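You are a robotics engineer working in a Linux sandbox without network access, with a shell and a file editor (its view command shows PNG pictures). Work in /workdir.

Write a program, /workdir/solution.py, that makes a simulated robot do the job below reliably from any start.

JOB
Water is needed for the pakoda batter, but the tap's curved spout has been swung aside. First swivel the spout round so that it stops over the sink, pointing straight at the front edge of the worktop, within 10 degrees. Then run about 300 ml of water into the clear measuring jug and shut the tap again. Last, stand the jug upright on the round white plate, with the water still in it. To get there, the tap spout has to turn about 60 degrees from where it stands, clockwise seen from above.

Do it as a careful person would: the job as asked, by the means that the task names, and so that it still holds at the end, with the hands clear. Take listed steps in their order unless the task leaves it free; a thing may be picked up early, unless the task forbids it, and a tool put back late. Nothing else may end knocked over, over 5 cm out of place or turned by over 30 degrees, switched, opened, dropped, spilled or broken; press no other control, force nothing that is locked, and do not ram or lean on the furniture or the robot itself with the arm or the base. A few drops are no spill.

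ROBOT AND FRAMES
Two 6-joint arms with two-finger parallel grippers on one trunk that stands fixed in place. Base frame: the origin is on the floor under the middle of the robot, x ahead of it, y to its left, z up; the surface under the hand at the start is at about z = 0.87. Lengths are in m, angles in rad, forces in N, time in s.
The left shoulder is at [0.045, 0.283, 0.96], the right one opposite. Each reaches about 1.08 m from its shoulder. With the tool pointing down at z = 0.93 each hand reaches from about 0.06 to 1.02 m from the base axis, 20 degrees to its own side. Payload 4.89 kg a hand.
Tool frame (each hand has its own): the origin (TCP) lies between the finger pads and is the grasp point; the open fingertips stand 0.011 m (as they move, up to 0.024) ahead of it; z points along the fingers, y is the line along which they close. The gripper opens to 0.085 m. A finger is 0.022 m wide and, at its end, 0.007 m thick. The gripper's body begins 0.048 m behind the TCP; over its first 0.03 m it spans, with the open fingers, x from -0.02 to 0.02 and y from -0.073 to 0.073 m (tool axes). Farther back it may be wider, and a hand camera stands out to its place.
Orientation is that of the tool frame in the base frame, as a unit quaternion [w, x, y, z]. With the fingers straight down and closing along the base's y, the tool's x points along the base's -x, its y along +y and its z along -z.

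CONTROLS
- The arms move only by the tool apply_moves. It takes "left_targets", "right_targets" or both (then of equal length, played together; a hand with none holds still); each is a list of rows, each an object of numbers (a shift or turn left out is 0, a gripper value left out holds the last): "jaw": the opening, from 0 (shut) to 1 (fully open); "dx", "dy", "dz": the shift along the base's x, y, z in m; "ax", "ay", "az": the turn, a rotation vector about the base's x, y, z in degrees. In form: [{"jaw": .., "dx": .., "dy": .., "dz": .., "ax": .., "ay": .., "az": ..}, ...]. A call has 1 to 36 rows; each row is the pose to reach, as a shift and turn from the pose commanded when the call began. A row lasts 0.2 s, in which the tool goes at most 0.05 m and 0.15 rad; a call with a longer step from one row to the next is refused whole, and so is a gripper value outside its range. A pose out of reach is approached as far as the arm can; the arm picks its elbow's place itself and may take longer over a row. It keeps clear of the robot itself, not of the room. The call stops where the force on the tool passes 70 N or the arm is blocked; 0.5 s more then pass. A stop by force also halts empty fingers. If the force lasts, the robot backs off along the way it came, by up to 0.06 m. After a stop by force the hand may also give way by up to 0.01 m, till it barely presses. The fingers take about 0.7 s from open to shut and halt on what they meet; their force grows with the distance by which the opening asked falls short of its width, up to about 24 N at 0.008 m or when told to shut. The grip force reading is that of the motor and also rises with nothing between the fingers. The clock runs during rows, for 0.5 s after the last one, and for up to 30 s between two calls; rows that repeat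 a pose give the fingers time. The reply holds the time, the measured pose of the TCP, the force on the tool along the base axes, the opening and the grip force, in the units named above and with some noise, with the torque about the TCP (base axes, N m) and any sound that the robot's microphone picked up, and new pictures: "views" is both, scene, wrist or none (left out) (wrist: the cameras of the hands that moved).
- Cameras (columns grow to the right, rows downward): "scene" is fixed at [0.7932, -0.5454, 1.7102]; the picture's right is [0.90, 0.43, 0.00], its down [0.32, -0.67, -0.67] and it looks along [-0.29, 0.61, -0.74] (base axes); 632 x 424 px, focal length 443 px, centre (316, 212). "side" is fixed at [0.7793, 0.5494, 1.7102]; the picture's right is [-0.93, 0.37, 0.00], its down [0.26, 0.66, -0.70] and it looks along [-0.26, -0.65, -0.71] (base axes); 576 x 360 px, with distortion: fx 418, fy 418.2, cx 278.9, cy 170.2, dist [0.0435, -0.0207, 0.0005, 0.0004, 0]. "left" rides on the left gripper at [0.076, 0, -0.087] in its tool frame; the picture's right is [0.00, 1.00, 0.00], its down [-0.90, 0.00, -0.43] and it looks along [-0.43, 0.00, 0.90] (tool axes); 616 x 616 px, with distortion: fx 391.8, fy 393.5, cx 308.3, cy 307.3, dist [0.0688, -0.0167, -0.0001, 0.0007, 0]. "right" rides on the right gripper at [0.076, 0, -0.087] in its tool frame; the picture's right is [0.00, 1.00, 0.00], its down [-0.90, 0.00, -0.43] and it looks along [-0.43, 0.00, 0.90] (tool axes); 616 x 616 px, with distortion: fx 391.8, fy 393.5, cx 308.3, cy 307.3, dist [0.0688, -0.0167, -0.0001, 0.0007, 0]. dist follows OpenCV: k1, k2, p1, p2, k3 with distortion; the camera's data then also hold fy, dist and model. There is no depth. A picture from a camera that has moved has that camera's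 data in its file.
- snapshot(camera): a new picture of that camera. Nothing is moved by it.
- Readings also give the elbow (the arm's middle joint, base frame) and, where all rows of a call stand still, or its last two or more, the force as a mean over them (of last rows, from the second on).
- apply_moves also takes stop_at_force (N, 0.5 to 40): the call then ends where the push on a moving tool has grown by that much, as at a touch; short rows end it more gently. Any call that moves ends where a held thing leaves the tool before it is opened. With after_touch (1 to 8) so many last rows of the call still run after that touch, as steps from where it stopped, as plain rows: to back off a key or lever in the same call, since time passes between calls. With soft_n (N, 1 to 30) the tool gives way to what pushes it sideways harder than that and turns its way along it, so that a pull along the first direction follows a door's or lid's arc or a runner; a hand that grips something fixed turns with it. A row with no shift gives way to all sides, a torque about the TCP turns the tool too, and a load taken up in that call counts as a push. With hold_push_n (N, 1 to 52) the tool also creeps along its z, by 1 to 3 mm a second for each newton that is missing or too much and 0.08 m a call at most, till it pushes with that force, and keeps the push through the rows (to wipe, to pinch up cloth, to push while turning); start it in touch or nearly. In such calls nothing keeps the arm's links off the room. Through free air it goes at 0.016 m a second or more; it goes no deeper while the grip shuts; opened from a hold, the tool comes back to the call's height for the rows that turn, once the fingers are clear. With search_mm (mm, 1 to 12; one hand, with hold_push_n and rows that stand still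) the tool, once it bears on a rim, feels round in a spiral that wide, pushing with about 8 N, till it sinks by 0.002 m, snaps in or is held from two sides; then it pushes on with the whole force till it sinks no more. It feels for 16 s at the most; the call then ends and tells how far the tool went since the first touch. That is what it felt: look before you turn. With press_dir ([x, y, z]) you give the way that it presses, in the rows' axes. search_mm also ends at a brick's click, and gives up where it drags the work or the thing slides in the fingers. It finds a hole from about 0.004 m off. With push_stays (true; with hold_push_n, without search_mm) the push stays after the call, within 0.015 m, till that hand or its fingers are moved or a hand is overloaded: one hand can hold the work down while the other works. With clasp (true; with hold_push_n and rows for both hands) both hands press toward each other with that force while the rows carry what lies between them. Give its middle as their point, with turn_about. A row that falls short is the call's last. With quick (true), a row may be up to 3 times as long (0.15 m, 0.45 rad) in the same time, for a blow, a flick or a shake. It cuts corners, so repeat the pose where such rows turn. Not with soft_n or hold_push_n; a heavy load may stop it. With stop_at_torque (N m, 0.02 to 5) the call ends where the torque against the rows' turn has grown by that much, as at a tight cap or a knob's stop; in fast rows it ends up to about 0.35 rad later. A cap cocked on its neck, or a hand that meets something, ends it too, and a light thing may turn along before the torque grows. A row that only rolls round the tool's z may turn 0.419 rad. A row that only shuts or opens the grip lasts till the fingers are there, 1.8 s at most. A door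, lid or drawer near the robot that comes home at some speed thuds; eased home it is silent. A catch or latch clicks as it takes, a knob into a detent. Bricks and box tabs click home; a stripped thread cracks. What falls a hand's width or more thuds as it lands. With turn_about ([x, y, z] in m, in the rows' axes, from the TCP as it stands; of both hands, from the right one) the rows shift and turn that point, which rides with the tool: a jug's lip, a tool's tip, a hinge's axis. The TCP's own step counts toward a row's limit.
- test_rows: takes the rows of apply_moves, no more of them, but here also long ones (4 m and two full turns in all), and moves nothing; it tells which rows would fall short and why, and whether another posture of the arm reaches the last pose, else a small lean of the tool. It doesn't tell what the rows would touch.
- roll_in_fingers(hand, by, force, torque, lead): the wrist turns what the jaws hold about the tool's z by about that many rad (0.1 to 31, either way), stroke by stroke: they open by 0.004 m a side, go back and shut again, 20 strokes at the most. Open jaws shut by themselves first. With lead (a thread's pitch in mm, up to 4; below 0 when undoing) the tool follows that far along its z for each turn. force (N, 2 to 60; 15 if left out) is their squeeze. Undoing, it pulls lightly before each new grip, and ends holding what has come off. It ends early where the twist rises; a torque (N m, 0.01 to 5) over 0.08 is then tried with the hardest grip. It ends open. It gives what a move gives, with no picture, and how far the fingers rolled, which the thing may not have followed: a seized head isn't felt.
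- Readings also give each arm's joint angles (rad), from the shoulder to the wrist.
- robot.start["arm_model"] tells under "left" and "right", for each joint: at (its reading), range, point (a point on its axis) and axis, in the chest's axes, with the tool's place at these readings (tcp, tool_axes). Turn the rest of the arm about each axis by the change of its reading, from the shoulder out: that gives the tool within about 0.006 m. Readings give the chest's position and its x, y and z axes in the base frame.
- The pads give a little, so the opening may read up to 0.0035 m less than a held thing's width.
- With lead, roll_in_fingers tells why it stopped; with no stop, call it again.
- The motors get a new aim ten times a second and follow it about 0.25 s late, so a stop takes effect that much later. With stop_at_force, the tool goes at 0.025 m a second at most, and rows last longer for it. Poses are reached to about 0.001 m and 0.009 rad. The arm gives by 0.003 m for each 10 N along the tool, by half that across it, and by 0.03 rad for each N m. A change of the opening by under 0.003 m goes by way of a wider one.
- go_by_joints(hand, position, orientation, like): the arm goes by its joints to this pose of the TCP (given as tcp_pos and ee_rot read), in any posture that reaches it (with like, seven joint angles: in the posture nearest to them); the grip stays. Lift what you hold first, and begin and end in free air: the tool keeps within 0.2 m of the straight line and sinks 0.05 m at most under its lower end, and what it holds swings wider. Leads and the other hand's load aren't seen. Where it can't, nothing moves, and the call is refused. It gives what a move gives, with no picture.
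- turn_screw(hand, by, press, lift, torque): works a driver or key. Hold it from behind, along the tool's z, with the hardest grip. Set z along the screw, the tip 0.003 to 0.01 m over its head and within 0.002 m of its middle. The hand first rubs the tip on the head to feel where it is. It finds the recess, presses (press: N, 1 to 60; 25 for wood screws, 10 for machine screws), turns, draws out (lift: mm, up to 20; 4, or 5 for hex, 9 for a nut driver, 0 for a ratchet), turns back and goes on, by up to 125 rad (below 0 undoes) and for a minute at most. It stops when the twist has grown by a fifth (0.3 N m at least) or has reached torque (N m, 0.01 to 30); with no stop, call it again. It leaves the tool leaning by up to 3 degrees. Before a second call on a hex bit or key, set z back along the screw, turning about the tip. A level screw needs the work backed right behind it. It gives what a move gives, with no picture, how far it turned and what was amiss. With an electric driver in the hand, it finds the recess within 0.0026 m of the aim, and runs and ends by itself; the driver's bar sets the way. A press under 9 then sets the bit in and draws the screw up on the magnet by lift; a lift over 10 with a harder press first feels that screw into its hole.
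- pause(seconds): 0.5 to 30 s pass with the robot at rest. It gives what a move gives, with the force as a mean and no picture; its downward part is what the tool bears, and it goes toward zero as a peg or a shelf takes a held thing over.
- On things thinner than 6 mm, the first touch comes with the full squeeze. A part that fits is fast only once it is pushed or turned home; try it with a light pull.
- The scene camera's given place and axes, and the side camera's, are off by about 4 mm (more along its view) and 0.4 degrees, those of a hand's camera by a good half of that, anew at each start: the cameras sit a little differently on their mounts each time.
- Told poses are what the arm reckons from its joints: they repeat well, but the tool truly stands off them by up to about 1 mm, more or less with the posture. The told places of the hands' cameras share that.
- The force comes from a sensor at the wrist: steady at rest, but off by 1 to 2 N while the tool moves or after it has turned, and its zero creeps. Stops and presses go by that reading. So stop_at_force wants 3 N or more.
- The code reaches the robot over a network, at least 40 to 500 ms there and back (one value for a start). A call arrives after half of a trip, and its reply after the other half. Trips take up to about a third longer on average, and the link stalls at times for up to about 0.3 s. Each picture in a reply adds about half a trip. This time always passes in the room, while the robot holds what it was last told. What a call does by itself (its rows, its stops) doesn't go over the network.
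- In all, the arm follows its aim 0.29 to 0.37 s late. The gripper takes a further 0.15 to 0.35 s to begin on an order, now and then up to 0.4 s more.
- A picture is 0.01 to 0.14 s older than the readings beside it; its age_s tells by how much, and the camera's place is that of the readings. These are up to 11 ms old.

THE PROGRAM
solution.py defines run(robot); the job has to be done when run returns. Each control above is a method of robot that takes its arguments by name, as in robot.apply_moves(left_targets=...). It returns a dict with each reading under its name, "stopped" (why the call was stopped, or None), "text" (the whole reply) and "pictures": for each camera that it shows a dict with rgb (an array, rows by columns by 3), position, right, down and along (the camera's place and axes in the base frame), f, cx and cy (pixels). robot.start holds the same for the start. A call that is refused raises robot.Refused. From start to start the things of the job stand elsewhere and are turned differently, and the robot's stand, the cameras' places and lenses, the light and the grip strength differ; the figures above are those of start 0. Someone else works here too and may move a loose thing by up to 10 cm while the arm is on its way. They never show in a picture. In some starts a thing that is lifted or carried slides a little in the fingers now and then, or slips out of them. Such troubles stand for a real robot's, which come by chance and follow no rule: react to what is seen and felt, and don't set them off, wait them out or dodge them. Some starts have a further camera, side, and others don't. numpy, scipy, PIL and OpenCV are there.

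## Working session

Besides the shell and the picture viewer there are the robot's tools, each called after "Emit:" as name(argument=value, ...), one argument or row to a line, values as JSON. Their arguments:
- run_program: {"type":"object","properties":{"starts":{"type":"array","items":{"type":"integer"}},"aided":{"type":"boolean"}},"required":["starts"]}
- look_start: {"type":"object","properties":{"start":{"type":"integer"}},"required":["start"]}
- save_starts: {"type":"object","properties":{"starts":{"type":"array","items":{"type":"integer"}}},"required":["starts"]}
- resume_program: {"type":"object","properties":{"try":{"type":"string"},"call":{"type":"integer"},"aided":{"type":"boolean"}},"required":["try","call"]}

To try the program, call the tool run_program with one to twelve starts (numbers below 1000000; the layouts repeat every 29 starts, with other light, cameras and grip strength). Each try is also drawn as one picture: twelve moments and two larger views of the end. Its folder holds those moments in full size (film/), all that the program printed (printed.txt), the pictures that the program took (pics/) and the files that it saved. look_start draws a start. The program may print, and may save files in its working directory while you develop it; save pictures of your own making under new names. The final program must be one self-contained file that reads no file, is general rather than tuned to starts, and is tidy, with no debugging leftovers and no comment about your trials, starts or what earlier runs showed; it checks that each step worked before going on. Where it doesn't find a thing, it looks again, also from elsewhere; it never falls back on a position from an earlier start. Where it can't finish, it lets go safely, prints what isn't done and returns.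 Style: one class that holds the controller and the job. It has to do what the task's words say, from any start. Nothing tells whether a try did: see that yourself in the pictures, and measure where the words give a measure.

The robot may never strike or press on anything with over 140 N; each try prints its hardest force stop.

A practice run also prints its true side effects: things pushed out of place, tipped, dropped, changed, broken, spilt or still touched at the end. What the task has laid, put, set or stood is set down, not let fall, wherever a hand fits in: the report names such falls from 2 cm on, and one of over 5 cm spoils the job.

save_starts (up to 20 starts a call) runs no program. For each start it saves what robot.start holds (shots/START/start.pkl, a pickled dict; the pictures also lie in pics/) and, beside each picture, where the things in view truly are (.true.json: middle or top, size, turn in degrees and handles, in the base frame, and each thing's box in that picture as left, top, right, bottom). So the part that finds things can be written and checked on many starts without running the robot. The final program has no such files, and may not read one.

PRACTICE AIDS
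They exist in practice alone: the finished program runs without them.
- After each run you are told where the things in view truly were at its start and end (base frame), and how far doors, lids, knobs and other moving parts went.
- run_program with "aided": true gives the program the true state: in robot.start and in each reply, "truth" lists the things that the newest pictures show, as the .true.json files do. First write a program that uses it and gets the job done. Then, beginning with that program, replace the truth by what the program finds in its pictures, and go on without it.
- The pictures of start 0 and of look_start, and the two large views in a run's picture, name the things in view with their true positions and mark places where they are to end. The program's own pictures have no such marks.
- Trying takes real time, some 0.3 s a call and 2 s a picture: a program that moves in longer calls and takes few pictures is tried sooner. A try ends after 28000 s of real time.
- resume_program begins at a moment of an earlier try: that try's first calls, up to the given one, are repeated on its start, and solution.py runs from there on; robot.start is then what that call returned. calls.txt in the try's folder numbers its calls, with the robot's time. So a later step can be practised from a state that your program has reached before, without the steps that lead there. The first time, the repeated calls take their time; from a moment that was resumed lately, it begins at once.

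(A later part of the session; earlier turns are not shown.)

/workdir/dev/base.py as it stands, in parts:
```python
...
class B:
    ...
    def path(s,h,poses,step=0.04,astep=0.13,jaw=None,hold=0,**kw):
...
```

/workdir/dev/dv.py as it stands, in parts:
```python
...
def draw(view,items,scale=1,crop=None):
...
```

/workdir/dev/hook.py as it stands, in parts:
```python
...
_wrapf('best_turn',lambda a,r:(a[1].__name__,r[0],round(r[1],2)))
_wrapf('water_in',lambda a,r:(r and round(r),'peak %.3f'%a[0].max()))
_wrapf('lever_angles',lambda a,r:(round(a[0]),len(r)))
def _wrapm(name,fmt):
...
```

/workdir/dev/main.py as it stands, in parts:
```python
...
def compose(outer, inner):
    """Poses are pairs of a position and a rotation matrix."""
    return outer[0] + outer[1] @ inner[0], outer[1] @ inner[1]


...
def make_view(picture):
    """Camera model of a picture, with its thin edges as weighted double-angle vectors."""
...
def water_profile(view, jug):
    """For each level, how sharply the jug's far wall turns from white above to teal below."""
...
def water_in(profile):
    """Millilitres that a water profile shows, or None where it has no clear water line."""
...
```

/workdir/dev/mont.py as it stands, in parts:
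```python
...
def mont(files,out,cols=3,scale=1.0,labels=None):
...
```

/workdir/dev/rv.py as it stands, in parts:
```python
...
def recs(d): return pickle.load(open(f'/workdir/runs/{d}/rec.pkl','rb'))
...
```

Emit:
run_program(
  starts=[40,41,42,43,44,45,46,47,48,49,50,51],
)

```text
start 40: the program ran to its end; ended at 136 s after 94 calls; force stops 0; side effects: none; picture: runs/011_start40/film.png
truly, at the start (base frame, m): tap spout middle [0.871, 0.138, 1.142], turned to 60.0 degrees (shut 0.0, open 60.0); measuring jug middle [0.743, -0.154, 0.942], turned -75.0 degrees; side plate top [0.529, -0.16, 0.876], turned -5.0 degrees; side plate middle [0.529, -0.16, 0.88], turned -5.0 degrees; lid middle [0.89, -0.15, 1.109], turned -90.0 degrees
truly, at the end (base frame, m): tap spout middle [0.832, 0.207, 1.142], turned to -1.1 degrees (shut 0.0, open 60.0); measuring jug middle [0.538, -0.171, 0.949], turned -45.0 degrees; side plate top [0.529, -0.16, 0.876], turned -5.0 degrees; side plate middle [0.529, -0.16, 0.88], turned -5.0 degrees; kitchen scale tare button middle [0.834, -0.445, 0.889], slid to -0.0 (shut 0.0, open 0.002); lid middle [0.89, -0.15, 1.109], turned -90.0 degrees; bottle of washing-up liquid middle [0.89, -0.15, 0.994], turned -90.0 degrees
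truly, parts that move: tap spout turns from 0 (shut) to 60 (open) degrees: 60 at the start, -1.1 to 60 on the way, -1.1 at the end; tap lever turns from 0 (shut) to 40 (open) degrees: 0 at the start, 0 to 0.7 on the way, 0 at the end; kitchen scale tare button slides from 0 (shut) to 2 (open) mm: -0 at the start, -0 to -0 on the way, -0 at the end
The spout stands -1.5 degrees from straight.
The jug holds about 290 ml and the tap is shut.
The jug stands on the plate.

start 41: the program ran to its end; ended at 173 s after 104 calls; force stops 0; side effects: none; picture: runs/011_start41/film.png
truly, at the start (base frame, m): tap spout middle [0.871, 0.088, 1.142], turned to 60.0 degrees (shut 0.0, open 60.0); measuring jug middle [0.715, -0.198, 0.942], turned -61.0 degrees; side plate top [0.455, -0.202, 0.876], turned -94.0 degrees; side plate middle [0.455, -0.202, 0.88], turned -94.0 degrees
truly, at the end (base frame, m): tap spout middle [0.832, 0.155, 1.142], turned to -0.1 degrees (shut 0.0, open 60.0); measuring jug middle [0.462, -0.214, 0.949], turned -46.0 degrees; side plate top [0.455, -0.202, 0.876], turned -94.0 degrees; side plate middle [0.455, -0.202, 0.88], turned -94.0 degrees
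truly, parts that move: tap spout turns from 0 (shut) to 60 (open) degrees: 60 at the start, -0.1 to 60 on the way, -0.1 at the end; tap lever turns from 0 (shut) to 40 (open) degrees: 0 at the start, 0 to 0.1 on the way, -0 at the end; kitchen scale tare button slides from 0 (shut) to 2 (open) mm: -0 at the start, -0 to -0 on the way, -0 at the end
The spout stands 0.0 degrees from straight.
The jug holds about 306 ml and the tap is shut.
The jug stands on the plate.

start 42: the program ran to its end; ended at 141 s after 92 calls; force stops 0; side effects: none; picture: runs/011_start42/film.png
truly, at the start (base frame, m): tap spout middle [0.821, 0.088, 1.142], turned to 60.0 degrees (shut 0.0, open 60.0); measuring jug middle [0.684, -0.182, 0.942], turned -25.0 degrees; side plate top [0.427, -0.201, 0.876], turned -76.0 degrees
truly, at the end (base frame, m): tap spout middle [0.782, 0.155, 1.142], turned to 0.0 degrees (shut 0.0, open 60.0); measuring jug middle [0.44, -0.197, 0.949], turned 21.0 degrees; side plate top [0.427, -0.201, 0.876], turned -76.0 degrees; side plate middle [0.427, -0.201, 0.88], turned -76.0 degrees
truly, parts that move: tap spout turns from 0 (shut) to 60 (open) degrees: 60 at the start, 0 to 60 on the way, 0 at the end; tap lever turns from 0 (shut) to 40 (open) degrees: 0 at the start, 0 to 0 on the way, -0 at the end; kitchen scale tare button slides from 0 (shut) to 2 (open) mm: -0 at the start, -0 to -0 on the way, -0 at the end
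The spout stands 0.0 degrees from straight.
The jug holds about 292 ml and the tap is shut.
The jug stands on the plate.

start 43: the program ran to its end; ended at 150 s after 92 calls; force stops 0; side effects: none; picture: runs/011_start43/film.png
truly, at the start (base frame, m): tap spout middle [0.871, 0.138, 1.142], turned to 60.0 degrees (shut 0.0, open 60.0); measuring jug middle [0.687, -0.162, 0.942], turned -100.0 degrees; side plate top [0.5, -0.16, 0.876], turned -90.0 degrees; side plate middle [0.5, -0.16, 0.88], turned -90.0 degrees
truly, at the end (base frame, m): tap spout middle [0.832, 0.206, 1.142], turned to -0.7 degrees (shut 0.0, open 60.0); measuring jug middle [0.497, -0.173, 0.949], turned -93.0 degrees; side plate top [0.5, -0.16, 0.876], turned -90.0 degrees; side plate middle [0.5, -0.16, 0.88], turned -90.0 degrees; kitchen scale tare button middle [0.834, -0.445, 0.889], slid to -0.0 (shut 0.0, open 0.002)
truly, parts that move: tap spout turns from 0 (shut) to 60 (open) degrees: 60 at the start, -0.7 to 60 on the way, -0.7 at the end; tap lever turns from 0 (shut) to 40 (open) degrees: 0 at the start, 0 to 0.9 on the way, 0 at the end; kitchen scale tare button slides from 0 (shut) to 2 (open) mm: -0 at the start, -0 to -0 on the way, -0 at the end
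The spout stands -1.5 degrees from straight.
The jug holds about 310 ml and the tap is shut.
The jug stands on the plate.

start 44: the program ran to its end; ended at 160 s after 94 calls; force stops 0; side effects: none; picture: runs/011_start44/film.png
truly, at the start (base frame, m): tap spout middle [0.821, 0.088, 1.142], turned to 60.0 degrees (shut 0.0, open 60.0); measuring jug middle [0.686, -0.206, 0.942], turned -57.0 degrees; side plate top [0.454, -0.196, 0.876], turned -95.0 degrees; side plate middle [0.454, -0.196, 0.88], turned -95.0 degrees
truly, at the end (base frame, m): tap spout middle [0.782, 0.156, 1.142], turned to -0.1 degrees (shut 0.0, open 60.0); measuring jug middle [0.464, -0.205, 0.949], turned -44.0 degrees; side plate top [0.454, -0.196, 0.876], turned -95.0 degrees; side plate middle [0.454, -0.196, 0.88], turned -95.0 degrees; kitchen scale tare button middle [0.784, -0.495, 0.889], slid to -0.0 (shut 0.0, open 0.002); lid middle [0.84, -0.2, 1.109], turned -90.0 degrees
truly, parts that move: tap spout turns from 0 (shut) to 60 (open) degrees: 60 at the start, -0.1 to 60 on the way, -0.1 at the end; tap lever turns from 0 (shut) to 40 (open) degrees: 0 at the start, 0 to 0.2 on the way, 0 at the end; kitchen scale tare button slides from 0 (shut) to 2 (open) mm: -0 at the start, -0 to -0 on the way, -0 at the end
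The spout stands 0.0 degrees from straight.
The jug holds about 298 ml and the tap is shut.
The jug stands on the plate.

start 45: the program ran to its end; ended at 187 s after 94 calls; force stops 0; side effects: none; picture: runs/011_start45/film.png
truly, at the start (base frame, m): tap spout middle [0.871, 0.088, 1.142], turned to 60.0 degrees (shut 0.0, open 60.0); measuring jug middle [0.74, -0.213, 0.942], turned -144.0 degrees; side plate top [0.466, -0.205, 0.876], turned -11.0 degrees; side plate middle [0.466, -0.205, 0.88], turned -11.0 degrees; lid middle [0.89, -0.2, 1.109], turned -90.0 degrees; bottle of washing-up liquid middle [0.89, -0.2, 0.994], turned -90.0 degrees
truly, at the end (base frame, m): tap spout middle [0.832, 0.157, 1.142], turned to -1.1 degrees (shut 0.0, open 60.0); measuring jug middle [0.465, -0.218, 0.949], turned -99.0 degrees; side plate top [0.466, -0.205, 0.876], turned -11.0 degrees; side plate middle [0.466, -0.205, 0.88], turned -11.0 degrees
truly, parts that move: tap spout turns from 0 (shut) to 60 (open) degrees: 60 at the start, -1.1 to 60 on the way, -1.1 at the end; tap lever turns from 0 (shut) to 40 (open) degrees: 0 at the start, 0 to 0.4 on the way, 0 at the end; kitchen scale tare button slides from 0 (shut) to 2 (open) mm: -0 at the start, -0 to -0 on the way, -0 at the end
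The spout stands -1.5 degrees from straight.
The jug holds about 300 ml and the tap is shut.
The jug stands on the plate.

start 46: the program ran to its end; ended at 149 s after 92 calls; force stops 0; side effects: none; picture: runs/011_start46/film.png
truly, at the start (base frame, m): tap spout middle [0.871, 0.138, 1.142], turned to 60.0 degrees (shut 0.0, open 60.0); measuring jug middle [0.698, -0.161, 0.942], turned 4.0 degrees; side plate top [0.469, -0.155, 0.876], turned -89.0 degrees; side plate middle [0.469, -0.155, 0.88], turned -89.0 degrees
truly, at the end (base frame, m): tap spout middle [0.832, 0.205, 1.142], turned to -0.1 degrees (shut 0.0, open 60.0); measuring jug middle [0.48, -0.142, 0.949], turned 47.0 degrees; side plate top [0.469, -0.155, 0.876], turned -89.0 degrees; side plate middle [0.469, -0.155, 0.88], turned -89.0 degrees
truly, parts that move: tap spout turns from 0 (shut) to 60 (open) degrees: 60 at the start, -0.1 to 60 on the way, -0.1 at the end; tap lever turns from 0 (shut) to 40 (open) degrees: 0 at the start, 0 to 0 on the way, 0 at the end; kitchen scale tare button slides from 0 (shut) to 2 (open) mm: -0 at the start, -0 to -0 on the way, -0 at the end
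The spout stands 0.0 degrees from straight.
The jug holds about 296 ml and the tap is shut.
The jug stands on the plate.

start 47: the program ran to its end; ended at 154 s after 94 calls; force stops 0; side effects: none; picture: runs/011_start47/film.png
truly, at the start (base frame, m): tap spout middle [0.821, 0.188, 1.142], turned to 60.0 degrees (shut 0.0, open 60.0); measuring jug middle [0.696, -0.084, 0.942], turned 178.0 degrees; side plate top [0.399, -0.122, 0.876], turned -92.0 degrees; side plate middle [0.399, -0.122, 0.88], turned -92.0 degrees; lid middle [0.84, -0.1, 1.109], turned -90.0 degrees; bottle of washing-up liquid middle [0.84, -0.1, 0.994], turned -90.0 degrees
truly, at the end (base frame, m): tap spout middle [0.782, 0.256, 1.142], turned to -0.9 degrees (shut 0.0, open 60.0); measuring jug middle [0.389, -0.134, 0.949], turned -121.0 degrees; side plate top [0.399, -0.122, 0.876], turned -92.0 degrees; side plate middle [0.399, -0.122, 0.88], turned -92.0 degrees; top drawer middle [0.552, -0.52, 0.752], slid to 0.0 (shut 0.0, open 0.475)
truly, parts that move: tap spout turns from 0 (shut) to 60 (open) degrees: 60 at the start, -0.9 to 60 on the way, -0.9 at the end; tap lever turns from 0 (shut) to 40 (open) degrees: 0 at the start, 0 to 0.4 on the way, -0 at the end; kitchen scale tare button slides from 0 (shut) to 2 (open) mm: -0 at the start, -0 to -0 on the way, -0 at the end; top drawer slides from 0 (shut) to 475 (open) mm: 0 at the start, 0 to 0 on the way, 0 at the end
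The spout stands -1.5 degrees from straight.
The jug holds about 296 ml and the tap is shut.
The jug stands on the plate.

start 48: the program ran to its end; ended at 154 s after 104 calls; force stops 0; side effects: none; picture: runs/011_start48/film.png
truly, at the start (base frame, m): tap spout middle [0.821, 0.138, 1.142], turned to 60.0 degrees (shut 0.0, open 60.0); measuring jug middle [0.66, -0.173, 0.942], turned -15.0 degrees; side plate top [0.403, -0.143, 0.876], turned -180.0 degrees; side plate middle [0.403, -0.143, 0.88], turned -180.0 degrees
truly, at the end (base frame, m): tap spout middle [0.782, 0.206, 1.142], turned to -0.8 degrees (shut 0.0, open 60.0); measuring jug middle [0.409, -0.13, 0.949], turned 62.0 degrees; side plate top [0.403, -0.143, 0.876], turned -180.0 degrees; side plate middle [0.403, -0.143, 0.88], turned -180.0 degrees
truly, parts that move: tap spout turns from 0 (shut) to 60 (open) degrees: 60 at the start, -0.8 to 60 on the way, -0.8 at the end; tap lever turns from 0 (shut) to 40 (open) degrees: 0 at the start, 0 to 0.2 on the way, 0 at the end; kitchen scale tare button slides from 0 (shut) to 2 (open) mm: -0 at the start, -0 to -0 on the way, -0 at the end
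The spout stands -1.5 degrees from straight.
The jug holds about 290 ml and the tap is shut.
The jug stands on the plate.

start 49: the program ran to its end; ended at 143 s after 94 calls; force stops 0; side effects: none; picture: runs/011_start49/film.png
truly, at the start (base frame, m): tap spout middle [0.821, 0.088, 1.142], turned to 60.0 degrees (shut 0.0, open 60.0); measuring jug middle [0.685, -0.196, 0.942], turned -141.0 degrees; side plate top [0.416, -0.203, 0.876], turned -82.0 degrees; side plate middle [0.416, -0.203, 0.88], turned -82.0 degrees
truly, at the end (base frame, m): tap spout middle [0.782, 0.155, 1.142], turned to 0.1 degrees (shut 0.0, open 60.0); measuring jug middle [0.406, -0.212, 0.949], turned -138.0 degrees; side plate top [0.416, -0.203, 0.876], turned -82.0 degrees; side plate middle [0.416, -0.203, 0.88], turned -82.0 degrees
truly, parts that move: tap spout turns from 0 (shut) to 60 (open) degrees: 60 at the start, 0.1 to 60 on the way, 0.1 at the end; tap lever turns from 0 (shut) to 40 (open) degrees: 0 at the start, 0 to 0.2 on the way, -0 at the end; kitchen scale tare button slides from 0 (shut) to 2 (open) mm: -0 at the start, -0 to -0 on the way, -0 at the end
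The spout stands 0.0 degrees from straight.
The jug holds about 313 ml and the tap is shut.
The jug stands on the plate.

start 50: the program ran to its end; ended at 194 s after 94 calls; force stops 0; side effects: none; picture: runs/011_start50/film.png
truly, at the start (base frame, m): tap spout middle [0.821, 0.188, 1.142], turned to 60.0 degrees (shut 0.0, open 60.0); measuring jug middle [0.692, -0.091, 0.942], turned 146.0 degrees; side plate top [0.45, -0.11, 0.876], turned -90.0 degrees; side plate middle [0.45, -0.11, 0.88], turned -90.0 degrees
truly, at the end (base frame, m): tap spout middle [0.782, 0.256, 1.142], turned to -0.3 degrees (shut 0.0, open 60.0); measuring jug middle [0.437, -0.116, 0.949], turned -149.0 degrees; side plate top [0.45, -0.11, 0.876], turned -90.0 degrees; side plate middle [0.45, -0.11, 0.88], turned -90.0 degrees; kitchen scale tare button middle [0.784, -0.395, 0.889], slid to -0.0 (shut 0.0, open 0.002); lid middle [0.84, -0.1, 1.109], turned -90.0 degrees
truly, parts that move: tap spout turns from 0 (shut) to 60 (open) degrees: 60 at the start, -0.3 to 60 on the way, -0.3 at the end; tap lever turns from 0 (shut) to 40 (open) degrees: 0 at the start, 0 to 0.1 on the way, 0 at the end; kitchen scale tare button slides from 0 (shut) to 2 (open) mm: -0 at the start, -0 to -0 on the way, -0 at the end
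The spout stands 0.0 degrees from straight.
The jug holds about 304 ml and the tap is shut.
The jug stands on the plate.

start 51: the program ran to its end; ended at 159 s after 104 calls; force stops 0; side effects: none; picture: runs/011_start51/film.png
truly, at the start (base frame, m): tap spout middle [0.871, 0.088, 1.142], turned to 60.0 degrees (shut 0.0, open 60.0); measuring jug middle [0.674, -0.209, 0.942], turned -87.0 degrees; side plate top [0.473, -0.204, 0.876], turned -93.0 degrees; side plate middle [0.473, -0.204, 0.88], turned -93.0 degrees; lid middle [0.89, -0.2, 1.109], turned -90.0 degrees
truly, at the end (base frame, m): tap spout middle [0.832, 0.157, 1.142], turned to -1.2 degrees (shut 0.0, open 60.0); measuring jug middle [0.478, -0.219, 0.949], turned -70.0 degrees; side plate middle [0.473, -0.204, 0.88], turned -93.0 degrees
truly, parts that move: tap spout turns from 0 (shut) to 60 (open) degrees: 60 at the start, -1.2 to 60 on the way, -1.2 at the end; tap lever turns from 0 (shut) to 40 (open) degrees: 0 at the start, 0 to 0.7 on the way, -0 at the end; kitchen scale tare button slides from 0 (shut) to 2 (open) mm: -0 at the start, -0 to -0 on the way, -0 at the end
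The spout stands -1.5 degrees from straight.
The jug holds about 343 ml and the tap is shut.
The jug stands on the plate.
```

```bash
cd /workdir && python3 dev/lev.py 011; for d in runs/011*; do echo $d $(grep -E "water_in|lever_angles|read_jug" $d/log.txt | sed -E 's/\[[ 0-9.]+\] //; s/lever_angles/D/; s/water_in/V/; s/read_jug weight/w/; s/peak //' | tr '\n' ' '); done; grep -hE "take_lever|work_lever|plan_pinch" runs/011_start51/log.txt runs/011_start49/log.txt
```

```text
011_start40 side view 278 ml fit 0.71 | program: ['290']
011_start41 side view 312 ml fit 0.67 | program: ['306']
011_start42 side view 292 ml fit 0.59 | program: ['292']
011_start43 side view 317 ml fit 0.53 | program: ['310']
011_start44 side view 276 ml fit 0.63 | program: ['298']
011_start45 side view 272 ml fit 0.55 | program: ['300']
011_start46 side view 292 ml fit 0.66 | program: ['296']
011_start47 side view 296 ml fit 0.63 | program: ['296']
011_start48 side view 294 ml fit 0.59 | program: ['290']
011_start49 side view 315 ml fit 0.66 | program: ['313']
011_start50 side view 321 ml fit 0.68 | program: ['304']
011_start51 side view 335 ml fit 0.60 | program: ['343']
runs/011_start40 w 165 D 529 29 w 362 V 219 0.128 D 197 12 w 398 V 290 0.140 w 459 V 262 0.163 w 442 V 264 0.160
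runs/011_start41 w 137 D 529 29 w 315 V 180 0.152 D 354 20 w 446 V 306 0.158 w 446 V 302 0.163 w 458 V 302 0.161
runs/011_start42 w 172 D 529 29 w 321 V 193 0.118 D 292 17 w 408 V 292 0.127 w 402 V 282 0.152 w 413 V 282 0.151
runs/011_start43 w 135 D 529 29 w 393 V 191 0.123 D 300 17 w 481 V 310 0.116 w 444 V 298 0.128 w 432 V 298 0.127
runs/011_start44 w 106 D 529 29 w 283 V 184 0.186 D 336 19 w 346 V 298 0.168 w 352 V 298 0.163 w 345 V 298 0.176
runs/011_start45 w 391 D 529 29 w 511 V 193 0.022 D 292 17 w 638 V 300 0.021 w 640 V 300 0.020 w 651 V 300 0.020
runs/011_start46 w 76 D 529 29 w 210 V 164 0.128 D 439 24 w 358 V 296 0.132 w 348 V 286 0.158 w 346 V 288 0.155
runs/011_start47 w 469 D 529 29 w 636 V 205 0.112 D 245 15 w 743 V 296 0.121 w 713 V 304 0.129 w 710 V 284 0.130
runs/011_start48 w 227 D 529 29 w 397 V 213 0.148 D 217 13 w 541 V 290 0.133 w 561 V 294 0.156 w 563 V 294 0.158
runs/011_start49 w 146 D 529 29 w 363 V 195 0.145 D 284 17 w 446 V 313 0.130 w 477 V 319 0.155 w 483 V 296 0.155
runs/011_start50 w -20 D 529 29 w 172 V 180 0.117 D 354 20 w 353 V 304 0.126 w 317 V 304 0.125 w 336 V 304 0.125
runs/011_start51 w 171 D 529 29 w 317 V None 0.005 D 353 20 w 496 V 343 0.121 w 465 V 331 0.127 w 463 V 333 0.128
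[ 41.4] plan_pinch bearing 160 pitch 86 heading -110
[ 53.7] plan_pinch bearing 175 pitch 79 heading -96
[ 94.6] take_lever [0.32, -3.12, 0.04] 0.0117
[101.9] work_lever [-12.71, -6.19, -0.48] 0.0111
[110.4] work_lever [-10.97, -2.67, 0.73] 0.0111
[ 38.6] plan_pinch bearing 130 pitch 86 heading 40
[ 80.1] take_lever [-1.01, 1.0, 0.02] 0.0117
[ 87.4] work_lever [-19.2, -1.63, 0.02] 0.0112
[ 95.1] work_lever [-17.07, -0.1, -0.07] 0.0112
```

View /workdir/v.png

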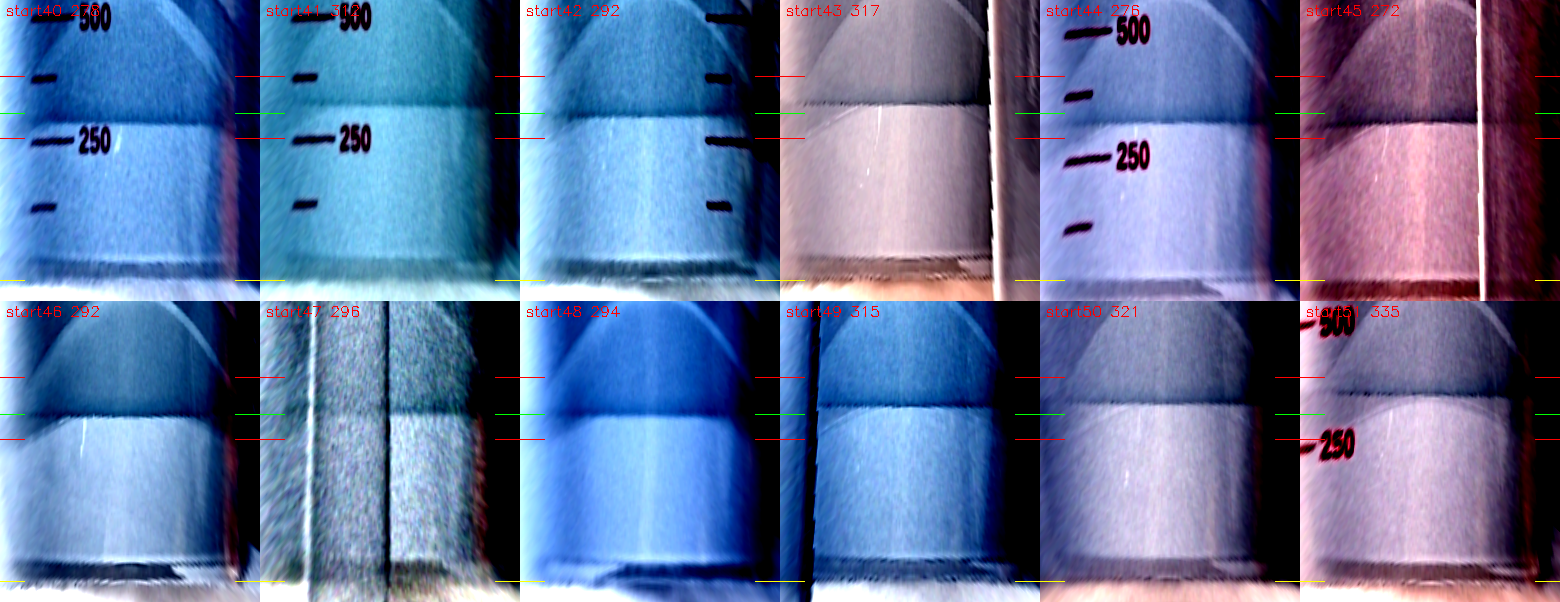

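```bash
cd /workdir && cat > /tmp/c.py <<'E'
import sys,pickle; sys.path.insert(0,'dev')
from dv import *
def hand(r):
    w,x,y,z=r['last']['left_ee_rot']; return np.array(r['last']['left_tcp_pos']),Rotation.from_quat([x,y,z,w]).as_matrix()
ims=[];L=[]
for d in ('011_start51','011_start40','011_start49'):
    R=recs(d); I=[i for i,r in enumerate(R) if r['stack'][1]=='read_jug']
    for i in I[1:4]:
        r=R[i]; seen=R[i+1]['hold']['seen']; v=make_view(r['pic']); jug=compose(hand(r),seen)
        im=draw(v,[(held_jug_outline,*jug)],1.5)[:640,230:870] if jug[0] is not None and seen[0][1]>0 else draw(v,[(held_jug_outline,*jug)],1.5)[:640,60:700]
        ims.append(im); L.append(d+' %s'%water_in(water_profile(v,jug)))
mont(ims,'v.png',3,0.9,L)
E
python3 /tmp/c.py; grep fit_in_hand runs/011_start40/log.txt runs/011_start51/log.txt | cut -d: -f2
```

```text
[ 50.3] fit_in_hand [ 1. -1. -1.] [ 1.  0. -0.] 0.69 w 0.0042
[ 52.1] fit_in_hand [ 1. -0.  1.] [ 0. -0.  1.] 0.71 w 0.0042
[ 53.8] fit_in_hand [1. 0. 1.] [ 0. -0.  1.] 0.71 w 0.0042
[ 57.7] fit_in_hand [ 1. -0. -1.] [-0.  0.  1.] 0.67 w 0.0042
[ 60.9] fit_in_hand [-3. -1. 10.] [-1.  2.  1.] 0.59 w 0.0042
[ 63.2] fit_in_hand [1. 0. 2.] [ 0. -0.  1.] 0.7 w 0.0042
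[ 70.7] fit_in_hand [1. 0. 2.] [ 0. -0.  1.] 0.7 w 0.0042
[ 87.8] fit_in_hand [1. 0. 1.] [ 0. -0.  1.] 0.69 w 0.0042
[ 94.4] fit_in_hand [1. 0. 1.] [ 0. -0.  1.] 0.68 w 0.0042
[100.8] fit_in_hand [ 1.  0. -1.] [-0.  0.  0.] 0.71 w 0.0042
[106.2] fit_in_hand [ 1.  0. -1.] [-0.  0.  0.] 0.69 w 0.0042
[115.5] fit_in_hand [ 1.  0. -1.] [-0.  0.  0.] 0.67 w 0.0042
[120.2] fit_in_hand [ 1.  0. -1.] [-0.  0.  0.] 0.67 w 0.0042
[ 66.4] fit_in_hand [ 3.  0. -8.] [ 0. -0.  4.] 0.65 w 0.0045
[ 68.5] fit_in_hand [1. 1. 1.] [ 0. -0.  1.] 0.64 w 0.0045
[ 72.9] fit_in_hand [-2.  0.  2.] [-0. -3. -2.] 0.66 w 0.0036
[ 76.3] fit_in_hand [-1.  0.  1.] [-0. -3. -2.] 0.62 w 0.0036
[ 78.9] fit_in_hand [-2.  0.  1.] [-0. -3. -2.] 0.67 w 0.0036
[ 86.7] fit_in_hand [-2. -0.  1.] [-0. -2. -2.] 0.65 w 0.0036
[104.1] fit_in_hand [-1. -0.  1.] [-0. -3. -2.] 0.68 w 0.0036
[112.6] fit_in_hand [-1.  0.  2.] [-0. -3. -2.] 0.67 w 0.0036
[119.4] fit_in_hand [-1.  0.  2.] [-0. -3. -2.] 0.67 w 0.0036
[125.3] fit_in_hand [-1.  0.  2.] [ 0. -3. -2.] 0.67 w 0.0036
[135.0] fit_in_hand [-1.  0.  1.] [-0. -3. -2.] 0.64 w 0.0036
[140.5] fit_in_hand [-0.  1.  2.] [ 0. -3. -1.] 0.38 w 0.0036
```

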